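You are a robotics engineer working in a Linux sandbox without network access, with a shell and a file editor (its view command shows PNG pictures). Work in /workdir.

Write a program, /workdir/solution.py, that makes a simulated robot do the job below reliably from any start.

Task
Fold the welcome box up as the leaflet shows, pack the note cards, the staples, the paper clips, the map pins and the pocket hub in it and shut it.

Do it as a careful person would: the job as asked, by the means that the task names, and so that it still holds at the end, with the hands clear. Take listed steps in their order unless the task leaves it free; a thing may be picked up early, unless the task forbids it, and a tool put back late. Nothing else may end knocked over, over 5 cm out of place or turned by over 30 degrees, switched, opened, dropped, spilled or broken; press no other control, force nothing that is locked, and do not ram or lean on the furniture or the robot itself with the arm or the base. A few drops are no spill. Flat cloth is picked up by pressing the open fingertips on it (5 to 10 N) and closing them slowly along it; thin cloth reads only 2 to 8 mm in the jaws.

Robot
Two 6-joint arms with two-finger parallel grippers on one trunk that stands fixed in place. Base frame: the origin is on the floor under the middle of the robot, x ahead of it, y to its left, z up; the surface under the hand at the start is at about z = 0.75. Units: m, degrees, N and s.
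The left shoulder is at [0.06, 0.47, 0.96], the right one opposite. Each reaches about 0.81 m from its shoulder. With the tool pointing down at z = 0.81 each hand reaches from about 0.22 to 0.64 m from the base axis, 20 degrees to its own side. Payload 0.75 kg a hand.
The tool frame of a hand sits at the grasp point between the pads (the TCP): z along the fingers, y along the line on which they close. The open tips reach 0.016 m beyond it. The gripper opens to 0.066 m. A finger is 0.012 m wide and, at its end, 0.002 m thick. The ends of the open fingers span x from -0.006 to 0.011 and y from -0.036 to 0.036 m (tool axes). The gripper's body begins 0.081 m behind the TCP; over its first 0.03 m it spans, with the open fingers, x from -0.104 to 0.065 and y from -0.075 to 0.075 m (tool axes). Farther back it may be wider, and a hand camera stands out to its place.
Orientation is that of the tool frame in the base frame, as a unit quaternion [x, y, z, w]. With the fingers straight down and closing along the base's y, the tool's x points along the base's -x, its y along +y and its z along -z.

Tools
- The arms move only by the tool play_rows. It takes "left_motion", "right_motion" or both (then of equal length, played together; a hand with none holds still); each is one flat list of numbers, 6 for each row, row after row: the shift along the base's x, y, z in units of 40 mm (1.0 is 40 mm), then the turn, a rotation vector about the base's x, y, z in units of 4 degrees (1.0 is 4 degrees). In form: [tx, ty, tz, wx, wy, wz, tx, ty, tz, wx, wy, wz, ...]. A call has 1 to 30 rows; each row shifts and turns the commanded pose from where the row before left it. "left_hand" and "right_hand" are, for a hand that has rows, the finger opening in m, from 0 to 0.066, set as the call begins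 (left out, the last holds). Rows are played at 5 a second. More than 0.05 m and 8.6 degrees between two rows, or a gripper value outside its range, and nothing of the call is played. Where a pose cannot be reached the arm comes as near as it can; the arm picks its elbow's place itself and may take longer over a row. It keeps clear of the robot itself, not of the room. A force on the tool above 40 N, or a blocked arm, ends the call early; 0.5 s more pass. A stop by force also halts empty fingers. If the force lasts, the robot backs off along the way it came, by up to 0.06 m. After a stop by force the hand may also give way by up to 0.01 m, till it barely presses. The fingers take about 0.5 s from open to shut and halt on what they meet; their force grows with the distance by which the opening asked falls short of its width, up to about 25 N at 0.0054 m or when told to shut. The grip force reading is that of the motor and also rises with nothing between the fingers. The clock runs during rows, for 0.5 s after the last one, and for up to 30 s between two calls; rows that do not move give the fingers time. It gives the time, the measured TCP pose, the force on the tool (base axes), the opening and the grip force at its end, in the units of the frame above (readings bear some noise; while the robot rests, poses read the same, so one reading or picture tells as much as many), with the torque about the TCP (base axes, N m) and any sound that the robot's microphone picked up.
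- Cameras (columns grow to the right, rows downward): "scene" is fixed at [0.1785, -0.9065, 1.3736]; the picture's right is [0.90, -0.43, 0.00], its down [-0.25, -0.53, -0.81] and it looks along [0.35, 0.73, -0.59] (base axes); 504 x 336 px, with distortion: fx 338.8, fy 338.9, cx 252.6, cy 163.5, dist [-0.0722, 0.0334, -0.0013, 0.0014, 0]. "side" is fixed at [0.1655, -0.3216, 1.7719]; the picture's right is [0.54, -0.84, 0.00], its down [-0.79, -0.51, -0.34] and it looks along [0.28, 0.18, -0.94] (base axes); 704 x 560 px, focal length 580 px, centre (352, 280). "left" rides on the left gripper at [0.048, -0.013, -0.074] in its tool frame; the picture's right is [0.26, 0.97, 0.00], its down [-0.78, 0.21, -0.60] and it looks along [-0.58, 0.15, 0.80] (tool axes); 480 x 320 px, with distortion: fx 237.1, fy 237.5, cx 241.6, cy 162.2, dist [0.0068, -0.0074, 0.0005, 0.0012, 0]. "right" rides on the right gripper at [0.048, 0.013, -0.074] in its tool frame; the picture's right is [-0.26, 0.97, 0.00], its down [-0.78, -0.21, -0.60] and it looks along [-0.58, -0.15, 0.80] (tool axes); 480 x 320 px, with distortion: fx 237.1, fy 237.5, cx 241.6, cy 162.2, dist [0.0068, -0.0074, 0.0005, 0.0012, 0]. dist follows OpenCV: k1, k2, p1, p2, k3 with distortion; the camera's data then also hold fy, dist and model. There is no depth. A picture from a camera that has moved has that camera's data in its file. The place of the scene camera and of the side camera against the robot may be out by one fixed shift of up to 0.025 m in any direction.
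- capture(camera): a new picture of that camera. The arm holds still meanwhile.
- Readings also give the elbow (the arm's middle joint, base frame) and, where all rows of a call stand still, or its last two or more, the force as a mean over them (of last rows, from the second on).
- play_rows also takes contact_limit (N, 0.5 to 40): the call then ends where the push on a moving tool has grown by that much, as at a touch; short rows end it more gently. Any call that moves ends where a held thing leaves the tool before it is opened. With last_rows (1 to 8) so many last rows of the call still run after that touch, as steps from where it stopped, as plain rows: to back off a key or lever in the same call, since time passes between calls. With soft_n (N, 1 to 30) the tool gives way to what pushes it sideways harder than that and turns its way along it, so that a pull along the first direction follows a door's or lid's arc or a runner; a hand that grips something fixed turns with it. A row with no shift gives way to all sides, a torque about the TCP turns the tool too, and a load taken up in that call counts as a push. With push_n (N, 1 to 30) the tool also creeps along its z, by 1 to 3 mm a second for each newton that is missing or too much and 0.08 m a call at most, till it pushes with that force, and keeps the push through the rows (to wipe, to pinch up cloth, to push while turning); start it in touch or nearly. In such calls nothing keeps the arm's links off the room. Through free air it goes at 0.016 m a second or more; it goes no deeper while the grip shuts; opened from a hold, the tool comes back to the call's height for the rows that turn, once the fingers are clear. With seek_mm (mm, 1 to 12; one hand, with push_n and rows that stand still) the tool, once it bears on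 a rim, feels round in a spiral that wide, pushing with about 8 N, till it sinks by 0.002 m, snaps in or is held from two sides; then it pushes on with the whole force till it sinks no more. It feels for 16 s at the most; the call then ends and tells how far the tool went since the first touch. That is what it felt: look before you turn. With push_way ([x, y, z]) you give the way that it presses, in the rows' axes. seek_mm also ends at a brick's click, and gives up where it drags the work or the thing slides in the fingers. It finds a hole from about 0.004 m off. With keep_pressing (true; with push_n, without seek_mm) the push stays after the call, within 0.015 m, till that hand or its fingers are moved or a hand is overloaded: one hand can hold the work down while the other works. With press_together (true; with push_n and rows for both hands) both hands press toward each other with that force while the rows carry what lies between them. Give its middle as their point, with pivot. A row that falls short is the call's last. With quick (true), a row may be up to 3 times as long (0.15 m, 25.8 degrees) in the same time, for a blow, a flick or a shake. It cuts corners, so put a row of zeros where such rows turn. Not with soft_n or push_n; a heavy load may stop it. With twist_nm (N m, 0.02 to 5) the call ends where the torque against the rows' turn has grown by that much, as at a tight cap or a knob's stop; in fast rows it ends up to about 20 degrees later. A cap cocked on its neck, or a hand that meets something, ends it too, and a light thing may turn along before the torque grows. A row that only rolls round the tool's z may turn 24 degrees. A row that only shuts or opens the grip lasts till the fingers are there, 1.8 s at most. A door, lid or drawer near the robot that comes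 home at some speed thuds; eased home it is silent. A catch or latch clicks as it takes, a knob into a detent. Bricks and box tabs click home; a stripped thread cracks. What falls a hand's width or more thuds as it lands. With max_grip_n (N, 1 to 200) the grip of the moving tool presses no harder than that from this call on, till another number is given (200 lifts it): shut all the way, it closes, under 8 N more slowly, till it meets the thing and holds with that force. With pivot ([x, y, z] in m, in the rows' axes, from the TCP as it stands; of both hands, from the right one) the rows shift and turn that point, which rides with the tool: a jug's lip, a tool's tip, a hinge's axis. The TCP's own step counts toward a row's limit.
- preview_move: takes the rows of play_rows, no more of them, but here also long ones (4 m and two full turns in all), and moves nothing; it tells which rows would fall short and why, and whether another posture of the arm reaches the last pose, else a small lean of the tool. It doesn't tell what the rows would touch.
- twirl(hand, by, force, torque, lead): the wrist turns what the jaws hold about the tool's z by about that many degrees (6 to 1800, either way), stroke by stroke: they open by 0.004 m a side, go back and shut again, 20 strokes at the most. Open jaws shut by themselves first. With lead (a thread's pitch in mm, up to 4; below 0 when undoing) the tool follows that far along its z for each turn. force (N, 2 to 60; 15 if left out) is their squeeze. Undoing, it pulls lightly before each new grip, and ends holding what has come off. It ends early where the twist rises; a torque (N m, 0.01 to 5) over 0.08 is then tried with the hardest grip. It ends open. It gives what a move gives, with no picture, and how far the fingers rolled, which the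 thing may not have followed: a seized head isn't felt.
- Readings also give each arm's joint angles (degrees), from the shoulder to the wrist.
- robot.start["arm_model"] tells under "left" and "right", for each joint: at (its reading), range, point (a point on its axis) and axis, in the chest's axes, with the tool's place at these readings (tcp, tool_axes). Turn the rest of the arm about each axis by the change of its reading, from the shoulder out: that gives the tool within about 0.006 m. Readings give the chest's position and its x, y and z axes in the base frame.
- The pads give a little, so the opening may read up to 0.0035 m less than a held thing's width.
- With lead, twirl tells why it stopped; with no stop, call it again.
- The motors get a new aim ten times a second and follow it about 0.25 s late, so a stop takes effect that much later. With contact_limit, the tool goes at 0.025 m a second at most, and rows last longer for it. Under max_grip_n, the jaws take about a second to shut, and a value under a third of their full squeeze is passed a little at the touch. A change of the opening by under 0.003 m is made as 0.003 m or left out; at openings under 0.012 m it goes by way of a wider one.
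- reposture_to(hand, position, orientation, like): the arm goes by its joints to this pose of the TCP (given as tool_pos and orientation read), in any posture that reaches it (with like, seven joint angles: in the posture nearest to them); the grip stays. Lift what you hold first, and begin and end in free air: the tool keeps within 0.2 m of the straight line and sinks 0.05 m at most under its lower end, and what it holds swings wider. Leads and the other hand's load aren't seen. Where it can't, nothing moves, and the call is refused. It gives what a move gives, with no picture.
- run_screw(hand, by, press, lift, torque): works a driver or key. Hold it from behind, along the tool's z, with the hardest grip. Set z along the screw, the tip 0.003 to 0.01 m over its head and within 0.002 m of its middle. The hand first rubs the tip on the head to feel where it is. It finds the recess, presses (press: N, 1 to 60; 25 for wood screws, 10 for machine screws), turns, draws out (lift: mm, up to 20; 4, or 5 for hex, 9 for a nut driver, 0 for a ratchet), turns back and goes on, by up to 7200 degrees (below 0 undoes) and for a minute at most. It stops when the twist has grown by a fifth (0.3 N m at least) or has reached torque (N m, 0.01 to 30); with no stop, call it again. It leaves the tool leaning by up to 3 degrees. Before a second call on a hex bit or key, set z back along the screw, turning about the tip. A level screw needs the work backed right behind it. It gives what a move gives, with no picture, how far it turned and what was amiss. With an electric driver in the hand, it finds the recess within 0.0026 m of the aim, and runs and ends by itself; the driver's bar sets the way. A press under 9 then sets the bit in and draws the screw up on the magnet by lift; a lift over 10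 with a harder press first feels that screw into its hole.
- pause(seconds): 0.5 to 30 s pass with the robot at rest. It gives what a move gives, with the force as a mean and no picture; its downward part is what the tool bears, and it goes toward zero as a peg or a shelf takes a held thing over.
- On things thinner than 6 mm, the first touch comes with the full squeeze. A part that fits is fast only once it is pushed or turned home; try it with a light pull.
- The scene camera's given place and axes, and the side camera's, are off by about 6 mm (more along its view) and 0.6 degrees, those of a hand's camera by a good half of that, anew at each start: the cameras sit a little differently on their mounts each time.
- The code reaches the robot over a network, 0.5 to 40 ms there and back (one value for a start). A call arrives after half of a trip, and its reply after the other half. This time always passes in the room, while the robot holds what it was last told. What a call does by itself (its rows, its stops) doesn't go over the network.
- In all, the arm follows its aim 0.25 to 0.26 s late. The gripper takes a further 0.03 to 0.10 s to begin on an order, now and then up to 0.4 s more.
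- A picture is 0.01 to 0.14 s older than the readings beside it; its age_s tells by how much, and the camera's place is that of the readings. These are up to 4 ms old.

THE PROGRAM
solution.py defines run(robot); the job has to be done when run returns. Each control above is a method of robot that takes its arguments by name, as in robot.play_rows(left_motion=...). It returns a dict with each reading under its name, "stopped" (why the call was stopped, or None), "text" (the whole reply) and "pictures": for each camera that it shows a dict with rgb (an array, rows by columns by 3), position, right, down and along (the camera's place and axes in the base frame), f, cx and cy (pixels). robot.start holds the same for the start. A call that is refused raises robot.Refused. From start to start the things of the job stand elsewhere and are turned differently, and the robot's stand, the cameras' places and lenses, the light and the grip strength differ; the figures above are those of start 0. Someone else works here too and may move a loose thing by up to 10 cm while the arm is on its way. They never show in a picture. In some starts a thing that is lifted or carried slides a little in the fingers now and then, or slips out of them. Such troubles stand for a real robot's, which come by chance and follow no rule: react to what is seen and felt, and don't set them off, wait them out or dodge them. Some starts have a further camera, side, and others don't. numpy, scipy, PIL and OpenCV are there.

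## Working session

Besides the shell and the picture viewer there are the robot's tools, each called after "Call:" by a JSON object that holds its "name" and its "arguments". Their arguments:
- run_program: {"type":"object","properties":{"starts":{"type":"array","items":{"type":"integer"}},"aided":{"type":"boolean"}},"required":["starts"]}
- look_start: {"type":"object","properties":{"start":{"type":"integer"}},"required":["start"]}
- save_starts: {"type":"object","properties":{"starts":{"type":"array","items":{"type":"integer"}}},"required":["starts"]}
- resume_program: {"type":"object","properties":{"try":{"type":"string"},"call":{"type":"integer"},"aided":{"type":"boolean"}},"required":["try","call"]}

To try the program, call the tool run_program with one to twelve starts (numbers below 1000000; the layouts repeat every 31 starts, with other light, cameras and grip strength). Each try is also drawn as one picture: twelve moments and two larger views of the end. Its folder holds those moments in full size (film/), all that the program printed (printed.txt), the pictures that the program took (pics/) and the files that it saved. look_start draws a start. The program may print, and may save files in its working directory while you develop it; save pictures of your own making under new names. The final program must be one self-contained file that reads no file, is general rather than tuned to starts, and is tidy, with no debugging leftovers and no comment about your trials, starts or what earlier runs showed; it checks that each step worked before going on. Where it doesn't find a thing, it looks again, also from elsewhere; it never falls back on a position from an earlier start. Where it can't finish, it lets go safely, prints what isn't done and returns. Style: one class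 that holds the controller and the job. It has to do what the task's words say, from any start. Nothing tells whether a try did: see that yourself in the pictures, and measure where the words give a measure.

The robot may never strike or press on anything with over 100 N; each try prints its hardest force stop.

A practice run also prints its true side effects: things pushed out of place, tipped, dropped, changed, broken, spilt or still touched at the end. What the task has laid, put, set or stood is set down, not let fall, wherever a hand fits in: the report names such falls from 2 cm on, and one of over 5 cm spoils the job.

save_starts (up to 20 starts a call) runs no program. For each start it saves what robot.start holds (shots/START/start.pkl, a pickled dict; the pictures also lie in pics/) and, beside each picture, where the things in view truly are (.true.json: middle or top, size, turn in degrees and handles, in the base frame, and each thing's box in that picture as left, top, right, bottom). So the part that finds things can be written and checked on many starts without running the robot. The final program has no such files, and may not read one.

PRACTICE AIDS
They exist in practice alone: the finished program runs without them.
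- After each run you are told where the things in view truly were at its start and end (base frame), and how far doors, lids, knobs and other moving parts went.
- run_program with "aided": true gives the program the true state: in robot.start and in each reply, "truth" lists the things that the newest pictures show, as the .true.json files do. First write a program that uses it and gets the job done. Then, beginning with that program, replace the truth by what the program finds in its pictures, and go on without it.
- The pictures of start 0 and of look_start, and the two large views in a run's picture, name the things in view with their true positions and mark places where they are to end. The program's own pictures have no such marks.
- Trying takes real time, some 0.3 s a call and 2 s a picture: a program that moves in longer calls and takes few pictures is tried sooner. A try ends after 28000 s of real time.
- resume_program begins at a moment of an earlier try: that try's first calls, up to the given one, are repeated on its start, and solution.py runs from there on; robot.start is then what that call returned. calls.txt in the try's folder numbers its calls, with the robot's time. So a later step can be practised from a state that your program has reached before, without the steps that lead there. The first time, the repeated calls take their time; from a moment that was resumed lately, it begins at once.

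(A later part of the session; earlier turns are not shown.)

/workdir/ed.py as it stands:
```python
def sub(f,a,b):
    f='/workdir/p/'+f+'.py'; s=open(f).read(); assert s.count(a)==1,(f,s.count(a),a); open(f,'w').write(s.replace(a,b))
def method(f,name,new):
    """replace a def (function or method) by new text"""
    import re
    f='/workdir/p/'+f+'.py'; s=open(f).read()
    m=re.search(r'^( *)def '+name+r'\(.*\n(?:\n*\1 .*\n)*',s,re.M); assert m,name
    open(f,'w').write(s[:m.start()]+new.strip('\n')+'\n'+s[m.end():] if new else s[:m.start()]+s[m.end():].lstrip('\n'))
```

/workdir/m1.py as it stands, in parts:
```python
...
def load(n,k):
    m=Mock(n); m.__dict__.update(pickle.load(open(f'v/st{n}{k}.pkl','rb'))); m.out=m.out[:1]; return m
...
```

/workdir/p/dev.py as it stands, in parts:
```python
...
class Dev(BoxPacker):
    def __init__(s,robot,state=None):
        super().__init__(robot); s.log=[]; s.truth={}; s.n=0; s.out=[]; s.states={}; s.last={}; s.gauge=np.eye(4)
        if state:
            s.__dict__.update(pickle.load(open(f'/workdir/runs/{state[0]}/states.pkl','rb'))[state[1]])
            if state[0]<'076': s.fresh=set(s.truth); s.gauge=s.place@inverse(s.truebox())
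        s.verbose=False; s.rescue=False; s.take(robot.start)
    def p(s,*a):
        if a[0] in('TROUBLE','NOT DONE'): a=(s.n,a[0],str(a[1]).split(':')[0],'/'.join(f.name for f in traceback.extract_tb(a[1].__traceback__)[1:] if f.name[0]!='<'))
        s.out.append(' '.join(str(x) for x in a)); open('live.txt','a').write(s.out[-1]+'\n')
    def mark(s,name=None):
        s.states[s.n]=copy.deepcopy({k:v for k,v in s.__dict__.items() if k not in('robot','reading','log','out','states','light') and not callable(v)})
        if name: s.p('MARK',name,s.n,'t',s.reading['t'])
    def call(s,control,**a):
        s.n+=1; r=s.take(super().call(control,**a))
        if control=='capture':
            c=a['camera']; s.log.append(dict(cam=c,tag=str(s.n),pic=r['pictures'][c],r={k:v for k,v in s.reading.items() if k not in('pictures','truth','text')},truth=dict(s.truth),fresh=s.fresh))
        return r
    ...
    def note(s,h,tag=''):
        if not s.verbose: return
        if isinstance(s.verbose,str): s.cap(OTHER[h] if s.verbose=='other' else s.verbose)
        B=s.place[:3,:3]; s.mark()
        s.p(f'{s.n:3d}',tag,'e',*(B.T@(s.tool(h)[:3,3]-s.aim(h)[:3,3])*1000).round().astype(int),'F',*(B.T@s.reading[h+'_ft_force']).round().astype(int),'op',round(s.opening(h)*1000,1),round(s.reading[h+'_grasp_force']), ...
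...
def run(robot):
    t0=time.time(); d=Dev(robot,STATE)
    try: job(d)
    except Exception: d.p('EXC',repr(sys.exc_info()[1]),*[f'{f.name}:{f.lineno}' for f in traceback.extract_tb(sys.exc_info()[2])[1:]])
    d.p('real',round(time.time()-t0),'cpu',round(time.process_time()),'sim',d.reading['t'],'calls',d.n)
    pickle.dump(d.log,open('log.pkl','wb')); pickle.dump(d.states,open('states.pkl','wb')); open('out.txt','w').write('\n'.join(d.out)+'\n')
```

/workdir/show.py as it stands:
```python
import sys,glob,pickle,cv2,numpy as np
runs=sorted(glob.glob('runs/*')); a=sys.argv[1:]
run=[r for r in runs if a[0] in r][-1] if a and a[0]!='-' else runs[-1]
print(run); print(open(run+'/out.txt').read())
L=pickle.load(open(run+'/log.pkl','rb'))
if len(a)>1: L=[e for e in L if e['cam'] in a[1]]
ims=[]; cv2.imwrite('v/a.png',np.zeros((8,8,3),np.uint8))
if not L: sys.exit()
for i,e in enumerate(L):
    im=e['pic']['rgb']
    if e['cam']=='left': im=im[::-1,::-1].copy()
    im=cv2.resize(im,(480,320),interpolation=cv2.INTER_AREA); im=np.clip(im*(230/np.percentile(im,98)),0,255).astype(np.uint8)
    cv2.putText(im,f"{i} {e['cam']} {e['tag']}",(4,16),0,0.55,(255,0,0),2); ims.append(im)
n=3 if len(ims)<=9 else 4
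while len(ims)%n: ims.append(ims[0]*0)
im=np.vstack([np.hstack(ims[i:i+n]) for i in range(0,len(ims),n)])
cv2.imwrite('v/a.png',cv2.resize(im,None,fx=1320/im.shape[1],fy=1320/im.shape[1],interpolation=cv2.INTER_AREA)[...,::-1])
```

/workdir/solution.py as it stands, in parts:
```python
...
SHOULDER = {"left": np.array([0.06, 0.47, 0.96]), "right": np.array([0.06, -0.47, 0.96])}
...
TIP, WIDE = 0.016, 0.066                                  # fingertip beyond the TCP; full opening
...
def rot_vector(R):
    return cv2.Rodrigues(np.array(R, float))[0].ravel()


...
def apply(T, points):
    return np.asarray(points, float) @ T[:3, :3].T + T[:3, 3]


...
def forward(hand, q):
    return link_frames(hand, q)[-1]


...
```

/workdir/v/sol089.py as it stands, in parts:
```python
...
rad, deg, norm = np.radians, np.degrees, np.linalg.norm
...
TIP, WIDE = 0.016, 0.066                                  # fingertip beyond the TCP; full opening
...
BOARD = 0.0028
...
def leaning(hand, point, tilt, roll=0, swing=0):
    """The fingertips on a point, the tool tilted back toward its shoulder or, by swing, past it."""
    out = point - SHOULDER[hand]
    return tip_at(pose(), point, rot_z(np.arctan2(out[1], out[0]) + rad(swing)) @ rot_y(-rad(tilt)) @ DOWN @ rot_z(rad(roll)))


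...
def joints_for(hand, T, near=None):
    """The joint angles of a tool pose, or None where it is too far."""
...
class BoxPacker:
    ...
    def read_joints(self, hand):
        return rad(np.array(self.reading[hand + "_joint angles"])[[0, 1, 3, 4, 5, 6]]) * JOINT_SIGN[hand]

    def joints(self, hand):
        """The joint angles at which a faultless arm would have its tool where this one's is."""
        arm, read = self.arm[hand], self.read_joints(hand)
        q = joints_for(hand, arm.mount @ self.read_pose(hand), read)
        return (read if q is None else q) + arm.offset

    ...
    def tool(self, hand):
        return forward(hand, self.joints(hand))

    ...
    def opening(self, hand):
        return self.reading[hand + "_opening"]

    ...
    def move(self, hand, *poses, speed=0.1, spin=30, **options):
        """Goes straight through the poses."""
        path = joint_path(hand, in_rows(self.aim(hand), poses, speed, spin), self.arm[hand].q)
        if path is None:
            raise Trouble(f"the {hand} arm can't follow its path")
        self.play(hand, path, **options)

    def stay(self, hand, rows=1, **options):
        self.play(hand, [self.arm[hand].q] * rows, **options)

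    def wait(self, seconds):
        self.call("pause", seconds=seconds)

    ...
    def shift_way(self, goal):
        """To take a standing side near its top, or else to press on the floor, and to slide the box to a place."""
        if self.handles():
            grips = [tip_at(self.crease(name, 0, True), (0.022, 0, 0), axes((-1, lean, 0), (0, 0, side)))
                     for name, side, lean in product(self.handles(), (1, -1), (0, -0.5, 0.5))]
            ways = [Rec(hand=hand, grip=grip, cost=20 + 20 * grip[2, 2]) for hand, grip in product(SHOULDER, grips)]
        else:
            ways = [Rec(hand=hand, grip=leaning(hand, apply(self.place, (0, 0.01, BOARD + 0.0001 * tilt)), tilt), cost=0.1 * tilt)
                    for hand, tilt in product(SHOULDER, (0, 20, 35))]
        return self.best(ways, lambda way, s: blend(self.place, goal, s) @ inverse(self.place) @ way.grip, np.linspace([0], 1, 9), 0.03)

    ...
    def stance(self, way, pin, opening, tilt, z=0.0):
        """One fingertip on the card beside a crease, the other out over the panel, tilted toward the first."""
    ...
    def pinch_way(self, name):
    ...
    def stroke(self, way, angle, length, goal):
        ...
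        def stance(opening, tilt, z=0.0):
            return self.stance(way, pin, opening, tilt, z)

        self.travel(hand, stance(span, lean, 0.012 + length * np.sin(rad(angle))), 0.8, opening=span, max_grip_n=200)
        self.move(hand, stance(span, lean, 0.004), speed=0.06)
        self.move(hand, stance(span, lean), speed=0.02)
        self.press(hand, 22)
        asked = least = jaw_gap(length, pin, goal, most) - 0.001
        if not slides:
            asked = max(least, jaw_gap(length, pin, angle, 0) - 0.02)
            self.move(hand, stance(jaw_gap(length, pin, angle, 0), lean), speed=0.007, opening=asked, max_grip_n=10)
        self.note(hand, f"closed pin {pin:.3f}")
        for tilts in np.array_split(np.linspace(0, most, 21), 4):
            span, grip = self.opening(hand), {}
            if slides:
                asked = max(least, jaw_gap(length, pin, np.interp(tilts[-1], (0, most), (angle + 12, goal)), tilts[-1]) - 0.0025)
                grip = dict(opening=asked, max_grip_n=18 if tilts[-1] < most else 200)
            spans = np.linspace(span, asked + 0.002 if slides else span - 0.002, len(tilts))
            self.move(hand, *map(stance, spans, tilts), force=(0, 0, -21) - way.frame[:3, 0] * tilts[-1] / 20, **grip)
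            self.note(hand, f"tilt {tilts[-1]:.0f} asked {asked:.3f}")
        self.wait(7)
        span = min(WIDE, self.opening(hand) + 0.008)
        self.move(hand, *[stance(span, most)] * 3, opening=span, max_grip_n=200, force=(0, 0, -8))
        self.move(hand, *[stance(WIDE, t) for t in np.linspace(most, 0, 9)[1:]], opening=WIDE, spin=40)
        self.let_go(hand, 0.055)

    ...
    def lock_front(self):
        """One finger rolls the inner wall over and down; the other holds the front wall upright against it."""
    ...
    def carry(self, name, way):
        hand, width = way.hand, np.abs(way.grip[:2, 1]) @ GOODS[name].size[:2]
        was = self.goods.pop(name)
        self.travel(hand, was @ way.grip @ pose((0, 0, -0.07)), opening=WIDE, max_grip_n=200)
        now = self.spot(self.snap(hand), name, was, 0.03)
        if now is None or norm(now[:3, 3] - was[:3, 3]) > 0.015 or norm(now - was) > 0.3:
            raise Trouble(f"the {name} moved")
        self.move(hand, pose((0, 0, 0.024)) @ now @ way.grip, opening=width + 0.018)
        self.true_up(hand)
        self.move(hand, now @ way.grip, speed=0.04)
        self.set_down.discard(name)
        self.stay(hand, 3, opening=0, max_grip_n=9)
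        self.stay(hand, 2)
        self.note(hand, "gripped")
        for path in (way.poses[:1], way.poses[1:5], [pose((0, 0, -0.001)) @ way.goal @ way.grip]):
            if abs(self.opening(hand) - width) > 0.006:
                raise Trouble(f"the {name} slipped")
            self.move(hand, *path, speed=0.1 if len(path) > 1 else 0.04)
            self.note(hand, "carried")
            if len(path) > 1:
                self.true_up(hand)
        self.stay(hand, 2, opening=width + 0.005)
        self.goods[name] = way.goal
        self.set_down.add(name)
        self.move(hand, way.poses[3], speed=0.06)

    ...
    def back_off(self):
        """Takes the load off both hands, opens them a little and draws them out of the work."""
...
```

```bash
cd /workdir && grep -h STOP runs/089*/out.txt; ls runs/091_start31/film; python3 -c "
import cv2,glob
f=sorted(glob.glob('runs/091_start31/film/*'))
im=cv2.imread('runs/091_start31/film.png');print(im.shape)
cv2.imwrite('v/a.png',im[im.shape[0]*55//100:])"
```

```text
59 STOP in row 5 (right hand): the force on the tool passed its limit at 40
75 STOP in row 5 (right hand): the force on the tool passed its limit at 57
91 STOP in row 5 (right hand): the force on the tool passed its limit at 55
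108 STOP in row 5 (right hand): the held thing left the tool; the commanded 
403 STOP in row 3 (left hand): the held thing left the tool; the commanded p
484 STOP in row 2 (right hand): the force on the tool passed its limit at 40
389 STOP in row 4 (left hand): the held thing left the tool; the commanded p
391 STOP in row 4 (left hand): the held thing left the tool; the commanded p
393 STOP in row 3 (left hand): the held thing left the tool; the commanded p
201 STOP in row 5 (right hand): the held thing left the tool; the commanded 
375 STOP in row 3 (left hand): the held thing left the tool; the commanded p
378 STOP in row 3 (left hand): the held thing left the tool; the commanded p
544 STOP in row 2 (right hand): the force on the tool passed its limit at 44
123 STOP in row 5 (right hand): the held thing left the tool; the commanded 
126 STOP in row 2 (right hand): the force on the tool passed its limit at 44
200 STOP in row 5 (right hand): the held thing left the tool; the commanded 
422 STOP in row 4 (left hand): the held thing left the tool; the commanded p
424 STOP in row 4 (left hand): the held thing left the tool; the commanded p
427 STOP in row 1 (left hand): the held thing left the tool; the commanded p
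488 STOP in row 1 (right hand): the force on the tool passed its limit at 44
491 STOP in row 3 (right hand): the held thing left the tool; the commanded 
00_149s.png
01_155s.png
02_155s.png
03_157s.png
04_158s.png
05_158s.png
06_160s.png
07_160s.png
08_162s.png
09_163s.png
10_163s.png
11_165s.png
(1000, 1280, 3)
```

View /workdir/v/a.png

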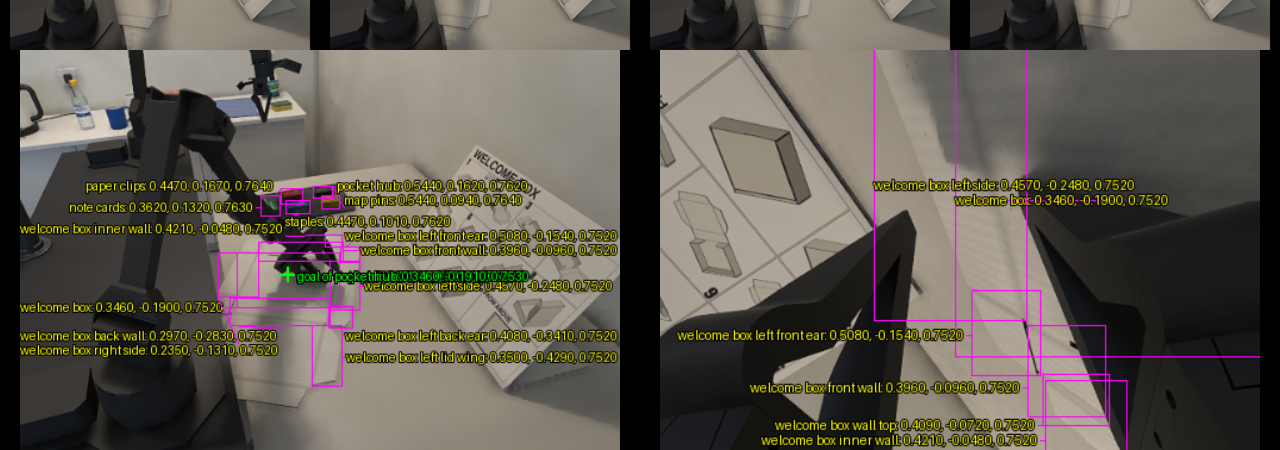

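```bash
cd /workdir && python3 - <<'E'
from ed import *
sub('dev',"s.log=[]; s.truth={};","s.log=[]; s.calls=[]; s.truth={};")
sub('dev',"'out','states','light')","'out','states','light','calls')")
sub('dev',"        if control=='capture':\n","""        st=[f for f in traceback.extract_stack() if f.name not in('call','play','move','stay','wait','persist','<lambda>','work','job','run')]
        s.calls.append(dict(n=s.n,control=control,where=[(f.name,f.lineno) for f in st[-3:]],stop=r.get('stopped'),t=s.reading['t'],**{h:dict(F=s.reading[h+'_ft_force'],M=s.reading[h+'_moment'],op=s.opening(h),g=s.reading[h+'_grasp_force'],q=s.joints(h),aim=A.q,ff=A.force,lag=A.lag) for h,A in s.arm.items()}))
        if control=='capture':
""")
sub('dev',"pickle.dump(d.log,open('log.pkl','wb'));","pickle.dump(d.log,open('log.pkl','wb')); pickle.dump(d.calls,open('calls.pkl','wb'));")
E
cat > p/x.py <<'E'
STATE=('091_start31',64)
def job(d):
    w=d.pinch_way('left side'); h=w.hand
    for t in (37.5,40,42.5,45,47.5,50):
        d.move(h,d.stance(w,0.014,0.04,t))
        d.p(t,d.reading[h+'_ft_force'],d.reading[h+'_moment'],deg(d.joints(h)-d.arm[h].q).round(1),deg(joints_for(h,d.arm[h].command)-d.read_joints(h)).round(1))
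E
./mk; for r in 34:484 43:544 60:126 60:488; do n=${r#*:}; sed -n "$((n-4)),$((n+1))p" runs/089_start${r%:*}/calls.txt | tr '\n' ';'; echo; done
```

```text
480 1089.4 s play_rows;481 1091.3 s play_rows;482 1093.0 s play_rows;483 1094.6 s play_rows;484 1095.5 s play_rows;485 1096.6 s play_rows;
540 1211.8 s play_rows;541 1213.3 s play_rows;542 1214.9 s play_rows;543 1222.4 s pause;544 1223.1 s play_rows;545 1224.5 s play_rows;
122 303.7 s play_rows;123 306.4 s play_rows;124 307.5 s play_rows;125 315.0 s pause;126 315.8 s play_rows;127 316.9 s play_rows;
484 1096.0 s play_rows;485 1097.6 s play_rows;486 1099.1 s play_rows;487 1106.6 s pause;488 1107.3 s play_rows;489 1108.6 s play_rows;
```

Call:
{"name": "resume_program", "arguments": {"try": "091_start31", "call": 64}}

```text
start 31: the program ran to its end; ended at 169 s after 6 calls; force stops 1, the hardest at 40 N; side effects: kit box is still touched; picture: runs/092_start31/film.png
truly, at the start (base frame, m): welcome box middle [0.347, -0.19, 0.751], turned 152.0 degrees; note cards middle [0.362, 0.132, 0.763], turned 91.0 degrees; welcome box inside top [0.346, -0.191, 0.753], turned 152.0 degrees; staples middle [0.447, 0.101, 0.762], turned 176.0 degrees; paper clips middle [0.447, 0.167, 0.764], turned -179.0 degrees; map pins middle [0.544, 0.094, 0.764], turned 174.0 degrees; pocket hub middle [0.544, 0.162, 0.762], turned -180.0 degrees; welcome box front wall middle [0.396, -0.096, 0.751], turned to -0.0 degrees (shut 90.0, open 0.0); welcome box wall top middle [0.409, -0.072, 0.751], turned to -0.0 degrees (shut 90.0, open 0.0); welcome box right front ear middle [0.286, -0.036, 0.751], turned to -0.0 degrees (shut 90.0, open 0.0); welcome box right side middle [0.236, -0.131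, 0.751], turned to 0.0 degrees (shut 90.0, open 0.0); welcome box inner wall middle [0.422, -0.048, 0.751], turned to -0.0 degrees (shut 90.0, open 0.0); welcome box left front ear middle [0.508, -0.154, 0.751], turned to -0.0 degrees (shut 90.0, open 0.0); welcome box back wall middle [0.297, -0.283, 0.751], turned to -0.0 degrees (shut 90.0, open 0.0); welcome box left side middle [0.458, -0.249, 0.751], turned to 0.0 degrees (shut 90.0, open 0.0); welcome box right back ear middle [0.187, -0.224, 0.751], turned to 0.0 degrees (shut 90.0, open 0.0)
truly, at the end (base frame, m): welcome box middle [0.346, -0.19, 0.751], turned 152.0 degrees; note cards middle [0.362, 0.132, 0.763], turned 91.0 degrees; welcome box inside top [0.345, -0.191, 0.753], turned 152.0 degrees; staples middle [0.447, 0.101, 0.762], turned 176.0 degrees; paper clips middle [0.447, 0.167, 0.764], turned -179.0 degrees; map pins middle [0.544, 0.094, 0.764], turned 174.0 degrees; pocket hub middle [0.544, 0.162, 0.762], turned -180.0 degrees; welcome box left side middle [0.457, -0.248, 0.752], turned to 0.1 degrees (shut 90.0, open 0.0); welcome box left back ear middle [0.408, -0.341, 0.752], turned to 0.2 degrees (shut 90.0, open 0.0); welcome box left front ear middle [0.507, -0.153, 0.752], turned to 0.1 degrees (shut 90.0, open 0.0); welcome box back wall middle [0.297, -0.283, 0.752], turned to 0.1 degrees (shut 90.0, open 0.0); welcome box front wall middle [0.396, -0.096, 0.752], turned to 0.1 degrees (shut 90.0, open 0.0); welcome box wall top middle [0.409, -0.072, 0.752], turned to -0.0 degrees (shut 90.0, open 0.0); welcome box inner wall middle [0.421, -0.048, 0.752], turned to -0.0 degrees (shut 90.0, open 0.0); welcome box left lid wing middle [0.35, -0.429, 0.752], turned to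 0.0 degrees (shut 90.0, open 0.0); welcome box right side middle [0.235, -0.131, 0.752], turned to 0.0 degrees (shut 90.0, open 0.0)
truly, parts that move: welcome box front wall turns from 90 (shut) to 0 (open) degrees: -0 at the start, -0 to 0.1 on the way, 0.1 at the end; welcome box wall top turns from 90 (shut) to 0 (open) degrees: -0 at the start, -0 to -0 on the way, -0 at the end; welcome box right front ear turns from 90 (shut) to 0 (open) degrees: -0 at the start, -0 to -0 on the way, -0 at the end; welcome box right side turns from 90 (shut) to 0 (open) degrees: 0 at the start, 0 to 0 on the way, 0 at the end; welcome box inner wall turns from 90 (shut) to 0 (open) degrees: -0 at the start, -0 to -0 on the way, -0 at the end; welcome box left front ear turns from 90 (shut) to 0 (open) degrees: -0 at the start, -0 to 0.1 on the way, 0.1 at the end; welcome box back wall turns from 90 (shut) to 0 (open) degrees: -0 at the start, -0 to 0.1 on the way, 0.1 at the end; welcome box left side turns from 90 (shut) to 0 (open) degrees: 0 at the start, 0 to 0.2 on the way, 0.1 at the end
```

```bash
cd /workdir && ./o
```

```text
== 092_start31
37.5 [3.7, -1.6, 25.3] [-0.25, 0.18, -0.05] [-0.4 -0.7 0.6 1. -1.2 0.6] [ 1.3 1.6 0.7 1.9 -1.1 -0.2]
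40 [2.8, -3.6, 27.4] [-0.07, 0.25, 0.07] [-0.6 -0.8 0.5 1.5 -1.4 0.1] [ 1.7 2.2 0.9 1.6 -0.9 0.2]
42.5 [2.6, -2.2, 28.6] [-0.08, 0.25, 0.02] [-0.3 -0.7 0.7 0.7 -1.4 1. ] [ 1.4 2. 0.8 2.2 -1.4 -0.5]
45 [2.4, -3.4, 29.1] [-0.11, 0.21, 0.05] [-0.4 -0.8 0.7 1.1 -1.6 0.6] [ 1.5 2.1 0.8 2. -1.4 -0.1]
47.5 [3.6, -2.5, 27.6] [-0.13, 0.16, 0.11] [-0.5 -0.9 0.6 1.3 -1.7 0.3] [ 1.5 2. 0.8 1.9 -1.6 0. ]
70 STOP row 1 (right hand): 40 N 
EXC Trouble('the right arm stopped: stopped in row 1 (right hand): the force on the tool passed its limit at 40 N (the readings are from after the stop); the commanded pose is now the measured one') job:1737 move:677 play:669
real 6 cpu 0 sim 168.7 calls 70
```

```bash
cd /workdir && cat > t25.py <<'E'
import pickle,sys
from solution import *
for run in sys.argv[1:]:
  for c in pickle.load(open(f'runs/{run}/calls.pkl','rb')):
    for h in SHOULDER:
        a=c[h]
        if not a['ff'].any() or c['control']=='capture': continue
        T,A=forward(h,a['q']),forward(h,a['aim'])
        tips=[(apply(T,(0,y,TIP))-apply(A,(0,y,TIP)))*1000 for y in (a['op']/2,-a['op']/2)]
        low=int(np.argmin([apply(A,(0,y,TIP))[2] for y in (a['op']/2,-a['op']/2)]))
        L=forward(h,a['aim']+a['lag'])
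        print(c['n'],c['where'][-1],'F',a['F'],'ff',a['ff'].round(),'tip',tips[low].round(1),'lag',((L-A)[:3,3]*1000).round(1),'rot',deg(rot_vector(T[:3,:3]@A[:3,:3].T)).round(1),'q',deg(a['q']).round())
E
python3 t25.py 092_start31
```

```text
65 ('<module>', 75) F [3.7, -1.6, 25.3] ff [ -2.   1. -21.] tip [-1.8  0.1  0.4] lag [-1.9  1.2  0.8] rot [ 1.7  0.4 -1.1] q [ 48.  32. 111. -58.  42.  34.]
66 ('<module>', 75) F [2.8, -3.6, 27.4] ff [ -2.   1. -21.] tip [-1.8  0.   0.5] lag [-1.9  1.2  0.7] rot [ 2.   0.8 -1.2] q [ 49.  33. 111. -61.  44.  37.]
67 ('<module>', 75) F [2.6, -2.2, 28.6] ff [ -2.   1. -21.] tip [-2.3  0.4 -0.1] lag [-1.9  1.2  0.7] rot [ 2.   0.4 -1. ] q [ 50.  34. 112. -64.  45.  42.]
68 ('<module>', 75) F [2.4, -3.4, 29.1] ff [ -2.   1. -21.] tip [-2.4  0.5 -0.2] lag [-1.9  1.2  0.6] rot [ 2.1  0.8 -0.9] q [ 51.  34. 112. -67.  47.  44.]
69 ('<module>', 75) F [3.6, -2.5, 27.6] ff [ -2.   1. -21.] tip [-2.4  0.6 -0.4] lag [-1.9  1.2  0.6] rot [ 2.1  1.  -0.9] q [ 52.  35. 112. -69.  49.  47.]
70 ('<module>', 75) F [-2.1, 0.4, 7.1] ff [ -2.   1. -21.] tip [-2.2 -0.   1.1] lag [-1.8  1.2  0.6] rot [ 1.9  0.7 -0.9] q [ 54.  36. 112. -71.  51.  50.]
```

```bash
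cd /workdir && cat > p/x.py <<'E'
STATE=('091_start31',64)
def job(d):
    w=d.pinch_way('left side'); h=w.hand
    try: d.move(h,*[d.stance(w,0.014,0.04,t) for t in (40,42.5,45,47.5,50)])
    except Trouble: pass
    d.verbose='scene'; pl=d.play
    def play(hand,*a,**k): pl(hand,*a,**k); d.note(hand,str(d.tool(hand)[:3,3]))
    d.note(h,str(d.tool(h)[:3,3])); d.play=play; d.back_off()
E
./mk
```

```text
(no output)
```

Call:
{"name": "resume_program", "arguments": {"try": "091_start31", "call": 64, "aided": true}}

```text
start 31: the program ran to its end; ended at 169 s after 8 calls; force stops 0; side effects: none; picture: runs/093_start31/film.png
truly, at the start (base frame, m): welcome box middle [0.347, -0.19, 0.751], turned 152.0 degrees; note cards middle [0.362, 0.132, 0.763], turned 91.0 degrees; welcome box inside top [0.346, -0.191, 0.753], turned 152.0 degrees; staples middle [0.447, 0.101, 0.762], turned 176.0 degrees; paper clips middle [0.447, 0.167, 0.764], turned -179.0 degrees; map pins middle [0.544, 0.094, 0.764], turned 174.0 degrees; pocket hub middle [0.544, 0.162, 0.762], turned -180.0 degrees; welcome box front wall middle [0.396, -0.096, 0.751], turned to -0.0 degrees (shut 90.0, open 0.0); welcome box wall top middle [0.409, -0.072, 0.751], turned to -0.0 degrees (shut 90.0, open 0.0); welcome box right front ear middle [0.286, -0.036, 0.751], turned to -0.0 degrees (shut 90.0, open 0.0); welcome box right side middle [0.236, -0.131, 0.751], turned to 0.0 degrees (shut 90.0, open 0.0); welcome box inner wall middle [0.422, -0.048, 0.751], turned to -0.0 degrees (shut 90.0, open 0.0); welcome box left front ear middle [0.508, -0.154, 0.751], turned to -0.0 degrees (shut 90.0, open 0.0); welcome box back wall middle [0.297, -0.283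, 0.751], turned to -0.0 degrees (shut 90.0, open 0.0); welcome box left side middle [0.458, -0.249, 0.751], turned to 0.0 degrees (shut 90.0, open 0.0); welcome box right back ear middle [0.187, -0.224, 0.751], turned to 0.0 degrees (shut 90.0, open 0.0)
truly, at the end (base frame, m): welcome box middle [0.314, -0.174, 0.752], turned 153.0 degrees; note cards middle [0.362, 0.132, 0.763], turned 91.0 degrees; welcome box inside top [0.313, -0.175, 0.753], turned 153.0 degrees; staples middle [0.447, 0.101, 0.762], turned 176.0 degrees; paper clips middle [0.447, 0.167, 0.764], turned -179.0 degrees; map pins middle [0.544, 0.094, 0.764], turned 174.0 degrees; pocket hub middle [0.544, 0.162, 0.762], turned -180.0 degrees; welcome box left side middle [0.426, -0.231, 0.752], turned to 0.2 degrees (shut 90.0, open 0.0); welcome box left back ear middle [0.378, -0.324, 0.752], turned to 0.5 degrees (shut 90.0, open 0.0); welcome box left front ear middle [0.474, -0.135, 0.752], turned to -0.1 degrees (shut 90.0, open 0.0); welcome box back wall middle [0.266, -0.268, 0.752], turned to -0.1 degrees (shut 90.0, open 0.0); welcome box front wall middle [0.361, -0.079, 0.752], turned to -0.1 degrees (shut 90.0, open 0.0); welcome box wall top middle [0.374, -0.055, 0.752], turned to -0.1 degrees (shut 90.0, open 0.0); welcome box inner wall middle [0.386, -0.031, 0.752], turned to -0.1 degrees (shut 90.0, open 0.0); welcome box left lid wing middle [0.322, -0.413, 0.752], turned to 0.3 degrees (shut 90.0, open 0.0); welcome box right side middle [0.202, -0.117, 0.752], turned to 0.4 degrees (shut 90.0, open 0.0)
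truly, parts that move: welcome box front wall turns from 90 (shut) to 0 (open) degrees: -0 at the start, -0.1 to 0.3 on the way, -0.1 at the end; welcome box wall top turns from 90 (shut) to 0 (open) degrees: -0 at the start, -0.1 to -0 on the way, -0.1 at the end; welcome box right front ear turns from 90 (shut) to 0 (open) degrees: -0 at the start, -0 to -0 on the way, -0 at the end; welcome box right side turns from 90 (shut) to 0 (open) degrees: 0 at the start, 0 to 0.4 on the way, 0.4 at the end; welcome box inner wall turns from 90 (shut) to 0 (open) degrees: -0 at the start, -0.1 to -0 on the way, -0.1 at the end; welcome box left front ear turns from 90 (shut) to 0 (open) degrees: -0 at the start, -0.1 to 0.2 on the way, -0.1 at the end; welcome box back wall turns from 90 (shut) to 0 (open) degrees: -0 at the start, -1.4 to -0 on the way, -0.1 at the end; welcome box left side turns from 90 (shut) to 0 (open) degrees: 0 at the start, 0 to 0.4 on the way, 0.2 at the end
```

```bash
cd /workdir && ./o
```

```text
== 093_start31
 66 [ 0.4198 -0.2312 0.779 ] e 2 1 -1 F -6 0 27 op 37.3 0 @.347 -.19 152 
 68 [ 0.4208 -0.2308 0.7835] e 1 1 4 F 0 3 4 op 48.9 0 @.345 -.19 153 
 70 [ 0.3881 -0.2142 0.8113] e -1 1 0 F -1 -2 -4 op 49.4 0 @.312 -.173 153 tilt3 bw=-1
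 72 [ 0.3868 -0.2154 0.8521] e 0 3 0 F 0 0 -3 op 49.4 0 @.314 -.174 153 bw=0
real 7 cpu 0 sim 168.7 calls 72
```

```bash
cd /workdir && python3 - <<'E'
from ed import *
sub('dev',"f.name not in('call',","f.name not in('<module>','call',")
sub('dev',"lag=A.lag)","lag=A.lag,cmd=A.command,read=s.read_joints(h))")
sub('4job','''speed=0.007, opening=asked, max_grip_n=10)
''','''speed=0.007, opening=asked, max_grip_n=10)
            self.await_jaws(hand)
''')
sub('4job','''        for tilts in np.array_split(np.linspace(0, most, 21), 4):
            span, grip = self.opening(hand), {}
''','''        down, usual = 21, np.clip(self.reading[hand + "_ft_force"][2], 21, 24)
        for tilts in np.split(most * np.linspace(0, 1, 25) ** 0.85, (5, 10, 14, 18, 22)):
            span, grip = self.opening(hand), {}
            down = np.clip(down + 0.8 * (usual - self.reading[hand + "_ft_force"][2]), 12, 21)
''')
sub('4job',"force=(0, 0, -21) -","force=(0, 0, -down) -")
sub('4job','''        span = min(WIDE, self.opening(hand) + 0.008)
        self.move(hand, *[stance(span, most)] * 3, opening=span, max_grip_n=200, force=(0, 0, -8))
''','''        self.stay(hand, force=0.5 * self.arm[hand].force)
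        span = min(WIDE, self.opening(hand) + 0.008)
        self.move(hand, *[stance(span, most)] * 2, opening=span, max_grip_n=200, force=(0, 0, -7))
''')
sub('4job','''            ways = [Rec(hand=hand, grip=leaning(hand, apply(self.place, (0, 0.01, BOARD + 0.0001 * tilt)), tilt), cost=0.1 * tilt)
                    for hand, tilt in product(SHOULDER, (0, 20, 35))]''','''            ways = [Rec(hand=hand, grip=leaning(hand, apply(self.place, (x, 0.01, BOARD + 0.0001 * tilt)), tilt), cost=0.1 * tilt + 150 * abs(x))
                    for hand, tilt, x in product(SHOULDER, (0, 20, 35), (0, 0.06, -0.06))]''')
sub('2arm','''    def wait(self, seconds):''','''    def await_jaws(self, hand):
        for _ in range(8):
            before = self.opening(hand)
            self.stay(hand)
            if abs(self.opening(hand) - before) < 0.0008:
                break

    def wait(self, seconds):''')
sub('7pack','''        self.stay(hand, 2)
        self.note(hand, "gripped")''','''        self.await_jaws(hand)
        self.note(hand, "gripped")''')
E
sed -n '/MARK turning/,$p' runs/089_start37/out.txt | cut -c1-170 | head -24;  for s in 34 43 60; do sed -n '/MARK turning/,/MARK locking/p' runs/089_start$s/out.txt | cut -c1-130; done
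```

```text
MARK turning the ears in 296 t 711.2
shift to [ 0.408 -0.201] 178
306 look r  51 0.74 err 0.1 -0.5 0.4 @ 0.405 -0.198 178  ls=82
323 look r  55 0.74 err 0.6 0.1 0.1 @ 0.404 -0.212 180  wt=10
wall top hold 68 set 9.9 score -4
340 look r  68 0.76 err -0.4 -0.4 0.1 wt+6 iw-3 @ 0.404 -0.216 181  wt=30 iw=3
wall top hold 68 set 35.8 score -4
363 look l  46 0.92 err 0.6 1.2 0.2 wt+5 iw-5 @ 0.404 -0.215 181  fw=43
shift to [ 0.392 -0.128] 165
373 look r  53 0.75 err -0.4 -0.1 0.4 wt+6 iw-4 @ 0.388 -0.128 166 
lock left 1 -35 0 -8
389 STOP in row 4 (left hand): the held thing left the tool; the commanded p
391 STOP in row 4 (left hand): the held thing left the tool; the commanded p
393 STOP in row 3 (left hand): the held thing left the tool; the commanded p
404 look r UNSURE 39 0.55 err 2.0 0.0 -0.0 fw-27 wt+45 iw+31 ls-7 @ 0.389 -0.129 166  fw=52 wt=34 iw=70 ls=88 rs=88
406 look r UNSURE 25 0.39 err -1.8 -16.7 -0.6 fw-32 wt+45 iw+32 rs-4 ls-7 @ 0.389 -0.129 166 
408 look r UNSURE 29 0.48 err -4.6 0.9 0.3 fw-14 wt+45 iw+31 rs-5 ls-7 @ 0.389 -0.129 166 
410 look r UNSURE 18 0.35 err -0.3 -15.1 0.2 fw+5 wt+45 iw+31 rs-5 ls-7 @ 0.389 -0.129 166 
412 look r UNSURE 31 0.49 err -4.0 2.6 0.6 fw-41 wt+44 iw+31 rs-5 ls-6 @ 0.389 -0.129 166 
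412 TROUBLE the box can't be made out lock_front/look/look
414 look r UNSURE 25 0.51 err -6.6 -4.3 0.4 fw-41 wt+24 iw+31 rs-5 ls-7 @ 0.389 -0.129 166 
416 look r UNSURE 46 0.67 err -3.8 1.5 0.7 fw-18 wt+9 iw+30 rs-5 ls-6 @ 0.389 -0.129 166 
418 look r UNSURE 71 0.77 err -0.7 0.3 0.1 fw-12 iw+30 @ 0.389 -0.129 166 
420 look r UNSURE 79 0.71 err 1.9 -0.7 -0.4 fw-16 wt+4 iw+32 ls-7 @ 0.389 -0.129 166 
MARK turning the ears in 323 t 758.7
shift to [ 0.389 -0.182] 174
333 look r  46 0.76 err 0.1 -0.3 0.3 @ 0.388 -0.18 174 
350 look r UNSURE 87 0.75 err 0.7 0.3 0.0 wt+41 iw-5 @ 0.385 -0.188 175  wt=19 iw=5
352 look r  75 0.82 err 0.3 0.2 0.2 wt+10 iw-5 @ 0.385 -0.188 175 
wall top hold 68 set 28.3 score -7
374 look l  47 0.87 err 0.9 0.8 0.1 wt+8 iw-7 @ 0.386 -0.188 175  wt=20 iw=8
shift to [ 0.34  -0.128] 167
384 look r  52 0.79 err 0.1 0.5 0.0 wt+9 iw-7 @ 0.342 -0.127 168  fw=47
lock left 1 -20 0 -6
403 STOP in row 3 (left hand): the held thing left the tool; the commanded p
414 look r UNSURE 38 0.56 err 2.2 -0.1 -0.3 fw-8 rs-3 rfe-3 lfe-3 @ 0.343 -0.129 168  fw=90 rs=89 wt=77 rfe=90 iw=102 lfe=90
416 look r  48 0.65 err 0.8 -0.3 -0.3 fw-10 iw-3 rs-3 rfe-3 lfe-3 @ 0.343 -0.129 168 
420 NOTE heard : click, click
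clicks 2
425 look r UNSURE 24 0.57 err -0.1 -5.6 0.0 fw-57 rs-3 lfe-3 @ 0.343 -0.129 168  wt=90 iw=89
427 look r  53 0.78 err 0.5 0.7 -0.3 rs-4 rfe-3 lfe-3 @ 0.343 -0.129 168 
MARK locking the front wall 427 t 976.9
MARK turning the ears in 298 t 706.2
shift to [ 0.404 -0.208] 179
308 look r  55 0.86 err 0.2 -0.4 0.1 @ 0.397 -0.21 178  ls=85
325 look r  62 0.82 err -0.4 0.4 -0.2 wt+7 @ 0.396 -0.215 179  wt=21
wall top hold 68 set 28.8 score -4
348 look l  45 0.89 err 0.3 0.4 -0.0 wt+4 @ 0.396 -0.216 179  iw=2 wt=23
shift to [ 0.402 -0.121] 163
358 look r  53 0.85 err -0.4 0.1 0.2 wt+4 @ 0.397 -0.13 163  fw=45
lock left 1 -35 0 -7
375 STOP in row 3 (left hand): the held thing left the tool; the commanded p
378 STOP in row 3 (left hand): the held thing left the tool; the commanded p
389 look r  54 0.73 err 0.4 -0.2 -0.2 fw-8 rfe-3 ls-5 lfe-3 @ 0.397 -0.131 164  rs=89 rfe=90 fw=90 iw=100 wt=78 ls=89 lfe=90
393 NOTE heard : click, click
clicks 2
398 look r UNSURE 30 0.59 err -3.0 -4.8 0.0 fw-52 wt-3 iw+4 rfe-3 @ 0.397 -0.131 164  iw=86 wt=93
400 look r  37 0.77 err 0.8 -0.9 -0.2 wt-3 iw+4 rfe-3 ls-5 lfe-3 @ 0.397 -0.131 164 
MARK locking the front wall 400 t 918.2
MARK turning the ears in 323 t 759.0
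shift to [ 0.393 -0.22 ] 177
333 look r  53 0.79 err 0.5 0.1 -0.1 @ 0.393 -0.216 177 
350 look r UNSURE 57 0.74 err 0.3 0.5 -0.1 wt-3 @ 0.392 -0.222 179  wt=22
352 look r UNSURE 84 0.70 err 0.6 0.9 -0.2 wt+19 @ 0.392 -0.222 179 
354 look r UNSURE 101 0.83 err 0.3 0.6 -0.1 wt+6 @ 0.392 -0.222 179 
356 look r  73 0.87 err 0.4 0.2 -0.3 @ 0.392 -0.222 179 
wall top hold 68 set 19.7 score -4
373 look r  57 0.70 err 0.3 0.5 0.1 wt+3 @ 0.392 -0.224 178  wt=35
wall top hold 68 set 38.3 score -4
396 look l  48 0.81 err -0.3 1.4 -0.0 @ 0.392 -0.224 178  wt=39 iw=1
shift to [ 0.375 -0.135] 162
406 look r  49 0.71 err 0.9 0.5 -0.1 @ 0.375 -0.135 163  fw=35 ls=85
lock left 1 -35 0 -7
422 STOP in row 4 (left hand): the held thing left the tool; the commanded p
424 STOP in row 4 (left hand): the held thing left the tool; the commanded p
427 STOP in row 1 (left hand): the held thing left the tool; the commanded p
437 look r  52 0.67 err 1.5 0.3 -0.2 fw-8 rfe-3 ls-5 lfe-3 @ 0.377 -0.136 163  rfe=90 rs=90 fw=90 wt=80 iw=99 ls=90 lfe=90
441 NOTE heard : click, click
clicks 2
446 look r UNSURE 30 0.77 err 0.2 1.3 -0.1 iw+3 rfe-3 lfe-3 @ 0.376 -0.137 163  wt=92 iw=87
448 look r  50 0.75 err -1.3 1.1 0.1 iw+3 rfe-3 lfe-3 @ 0.376 -0.137 163 
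MARK locking the front wall 448 t 1023.4
```

```bash
cd /workdir && cat > p/x.py <<'E'
STATE=('089_start37',373)
def job(d):
    d.verbose='left'
    d.look=lambda *a:d.note('left','end')
    d.lock_front()
E
./mk
```

```text
(no output)
```

Call:
{"name": "resume_program", "arguments": {"try": "089_start37", "call": 373, "aided": true}}

```text
start 37: the program ran to its end; ended at 922 s after 39 calls; force stops 0; side effects: kit box inner is still touched; picture: runs/094_start37/film.png
truly, at the start (base frame, m): welcome box middle [0.338, -0.095, 0.751], turned -176.0 degrees; note cards middle [0.398, 0.166, 0.763], turned 179.0 degrees; welcome box inside top [0.338, -0.097, 0.753], turned -176.0 degrees; staples middle [0.432, 0.25, 0.762], turned -96.0 degrees; paper clips middle [0.366, 0.252, 0.764], turned -91.0 degrees; map pins middle [0.444, 0.346, 0.764], turned -98.0 degrees; pocket hub middle [0.376, 0.349, 0.762], turned -92.0 degrees; welcome box front wall middle [0.331, 0.01, 0.751], turned to -0.0 degrees (shut 90.0, open 0.0); welcome box wall top middle [0.329, 0.037, 0.751], turned to -0.0 degrees (shut 90.0, open 0.0); welcome box inner wall middle [0.327, 0.064, 0.751], turned to -0.0 degrees (shut 90.0, open 0.0); welcome box left front ear middle [0.456, 0.02, 0.751], turned to -0.0 degrees (shut 90.0, open 0.0); welcome box left side middle [0.464, -0.087, 0.751], turned to 0.0 degrees (shut 90.0, open 0.0); welcome box right front ear middle [0.206, 0.003, 0.751], turned to -0.0 degrees (shut 90.0, open 0.0); welcome box right side middle [0.213, -0.104, 0.751], turned to 0.0 degrees (shut 90.0, open 0.0); welcome box back wall middle [0.346, -0.201, 0.751], turned to -0.0 degrees (shut 90.0, open 0.0); goods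 tray middle [0.405, 0.264, 0.754], turned 176.0 degrees
truly, at the end (base frame, m): welcome box middle [0.389, -0.129, 0.752], turned 166.0 degrees; note cards middle [0.398, 0.166, 0.763], turned 179.0 degrees; welcome box inside top [0.389, -0.13, 0.753], turned 166.0 degrees; staples middle [0.432, 0.25, 0.762], turned -96.0 degrees; paper clips middle [0.366, 0.252, 0.764], turned -91.0 degrees; map pins middle [0.444, 0.346, 0.764], turned -98.0 degrees; pocket hub middle [0.376, 0.349, 0.762], turned -92.0 degrees; welcome box inner wall middle [0.41, -0.046, 0.805], turned to 67.1 degrees (shut 90.0, open 0.0); welcome box wall top middle [0.416, -0.024, 0.795], turned to 39.3 degrees (shut 90.0, open 0.0); welcome box right front ear middle [0.338, -0.034, 0.776], turned to 87.7 degrees (shut 90.0, open 0.0); welcome box front wall middle [0.413, -0.036, 0.771], turned to 55.7 degrees (shut 90.0, open 0.0); welcome box back wall middle [0.364, -0.231, 0.751], turned to -0.0 degrees (shut 90.0, open 0.0); welcome box left back ear middle [0.443, -0.222, 0.776], turned to 91.0 degrees (shut 90.0, open 0.0); welcome box right back ear middle [0.297, -0.186, 0.776], turned to 90.5 degrees (shut 90.0, open 0.0); welcome box right side middle [0.29, -0.104, 0.776], turned to 88.3 degrees (shut 90.0, open 0.0); welcome box left front ear middle [0.48, -0.07, 0.776], turned to 88.0 degrees (shut 90.0, open 0.0)
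truly, parts that move: welcome box front wall turns from 90 (shut) to 0 (open) degrees: -0 at the start, -4.3 to 91.7 on the way, 55.7 at the end; welcome box wall top turns from 90 (shut) to 0 (open) degrees: -0 at the start, -0.1 to 69.8 on the way, 39.3 at the end; welcome box inner wall turns from 90 (shut) to 0 (open) degrees: -0 at the start, -0 to 111.3 on the way, 67.1 at the end; welcome box left front ear turns from 90 (shut) to 0 (open) degrees: -0 at the start, -35 to 148.5 on the way, 88 at the end; welcome box left side turns from 90 (shut) to 0 (open) degrees: 0 at the start, 0 to 148.3 on the way, 81.1 at the end; welcome box right front ear turns from 90 (shut) to 0 (open) degrees: -0 at the start, -38 to 147.9 on the way, 87.7 at the end; welcome box right side turns from 90 (shut) to 0 (open) degrees: 0 at the start, 0 to 149.1 on the way, 88.3 at the end; welcome box back wall turns from 90 (shut) to 0 (open) degrees: -0 at the start, -1.1 to 0.6 on the way, -0 at the end
```

```bash
cd /workdir && python3 show.py | cut -c1-150
```

```text
runs/094_start37
lock left 1 -35 0 -8
383 lock [0.05, 0.033, 50] e 1 0 0 F 4 -3 3 op 41.8 0 @ 0.388 -0.128 166  fw=63 wt=32
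385 lock [0.03, 0.024, 50] e 1 5 4 F 3 -5 2 op 57.6 0 @ 0.388 -0.128 166  fw=87 wt=36 iw=5 lfe=90 rfe=89
387 lock [0.015, 0.024, 50] e 1 -1 -2 F 3 -6 3 op 57.5 0 @ 0.388 -0.128 166  fw=91 wt=46 iw=8 lfe=98 rfe=101
389 lock [0.004, 0.024, 50] e 1 -1 -1 F 5 -8 5 op 57.6 0 @ 0.388 -0.128 166  wt=51 iw=12 lfe=100 rfe=105
391 lock [0.003, 0.025, 38] e 0 -1 -1 F -1 -3 6 op 53.7 0 @ 0.388 -0.128 166  wt=52 iw=31 rfe=102
393 lock [0.003, 0.026, 25] e -1 -3 2 F 4 -7 10 op 50.7 0 @ 0.388 -0.128 166  wt=51 iw=48 rfe=99
395 lock [0.003, 0.024, 17] e 1 -2 -4 F 2 -3 7 op 47.0 1 @ 0.389 -0.128 166  wt=60 iw=60 lfe=94 rfe=94 rs=86
397 lock [0.003, 0.021, 10] e 2 -1 -2 F 4 -7 6 op 41.8 2 @ 0.389 -0.128 166  fw=90 wt=65 iw=68 lfe=92 rfe=92
399 lock [0.003, 0.016, 3] e 1 0 3 F 8 -11 8 op 34.2 5 @ 0.389 -0.128 166  wt=69 iw=75 rs=87
401 lock [0.002, 0.011, -4] e -5 0 4 F 6 -10 6 op 27.4 5 @ 0.389 -0.129 166  iw=87
403 lock [0.002, 0.008, -4] e -4 -1 3 F 1 -5 6 op 27.0 5 @ 0.389 -0.129 166  iw=88
405 lock [0.002, 0.008, -4] e -5 -1 0 F -2 2 10 op 9.0 16 @ 0.389 -0.129 166  iw=111 lfe=90 rfe=90
407 squeezed e -5 -1 0 F -2 2 9 op 8.7 21 @ 0.389 -0.129 166 
412 end e -1 -2 0 F 1 0 -3 op 23.6 0 @ 0.389 -0.129 166  fw=56 wt=39 iw=67 lfe=88 rfe=88
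real 66 cpu 1 sim 922.5 calls 412
```

```bash
cd /workdir; grep -l "lock \[" runs/*/out.txt | tail -3; grep -h "lock \|squeezed" $(grep -l "lock \[" runs/0[78]*/out.txt | tail -1) | cut -c1-130 | sed 's/@ [0-9. -]*//'; python3 -c "
import cv2
im=cv2.imread('v/a.png');print(im.shape);cv2.imwrite('v/a.png',im[:660])"
```

```text
runs/079_start20/out.txt
runs/094_start37/out.txt
lock left 1 -35 0 -6
491 lock [0.05, 0.033, 50] e 1 5 2 F 4 -4 1 op 41.8 0 fw=69
493 lock [0.03, 0.024, 50] e 5 7 3 F 5 -5 3 op 57.6 0 rfe=90 iw=4 wt=30 fw=90 lfe=90
495 lock [0.015, 0.024, 50] e 2 2 0 F 6 -7 3 op 57.6 0 iw=9 wt=43
497 lock [0.004, 0.024, 50] e -1 0 -2 F 5 -6 4 op 57.6 0 iw=10 wt=53
499 lock [0.003, 0.025, 38] e -1 -2 -6 F -4 0 3 op 53.9 0 wt=78
501 lock [0.003, 0.026, 25] e 2 -3 -7 F -4 2 2 op 51.0 0 wt=96
503 lock [0.003, 0.024, 17] e 4 0 -3 F 1 -1 5 op 47.3 1 iw=18 wt=98
506 lock [0.003, 0.021, 10] e 3 2 3 F 4 -5 7 op 41.4 2 iw=24
509 lock [0.003, 0.016, 3] e -1 3 6 F 7 -8 8 op 35.0 4 iw=40
511 lock [0.002, 0.011, -4] e -5 3 7 F 5 -5 8 op 26.4 4 iw=58
513 lock [0.002, 0.008, -4] e -6 3 9 F 0 -2 10 op 26.6 4 
515 lock [0.002, 0.008, -4] e -5 7 8 F -6 7 14 op 18.7 24 iw=86 wt=81 fw=89
517 squeezed e -5 2 7 F -3 4 14 op 8.4 29 iw=108 wt=72 fw=90
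(880, 1320, 3)
```

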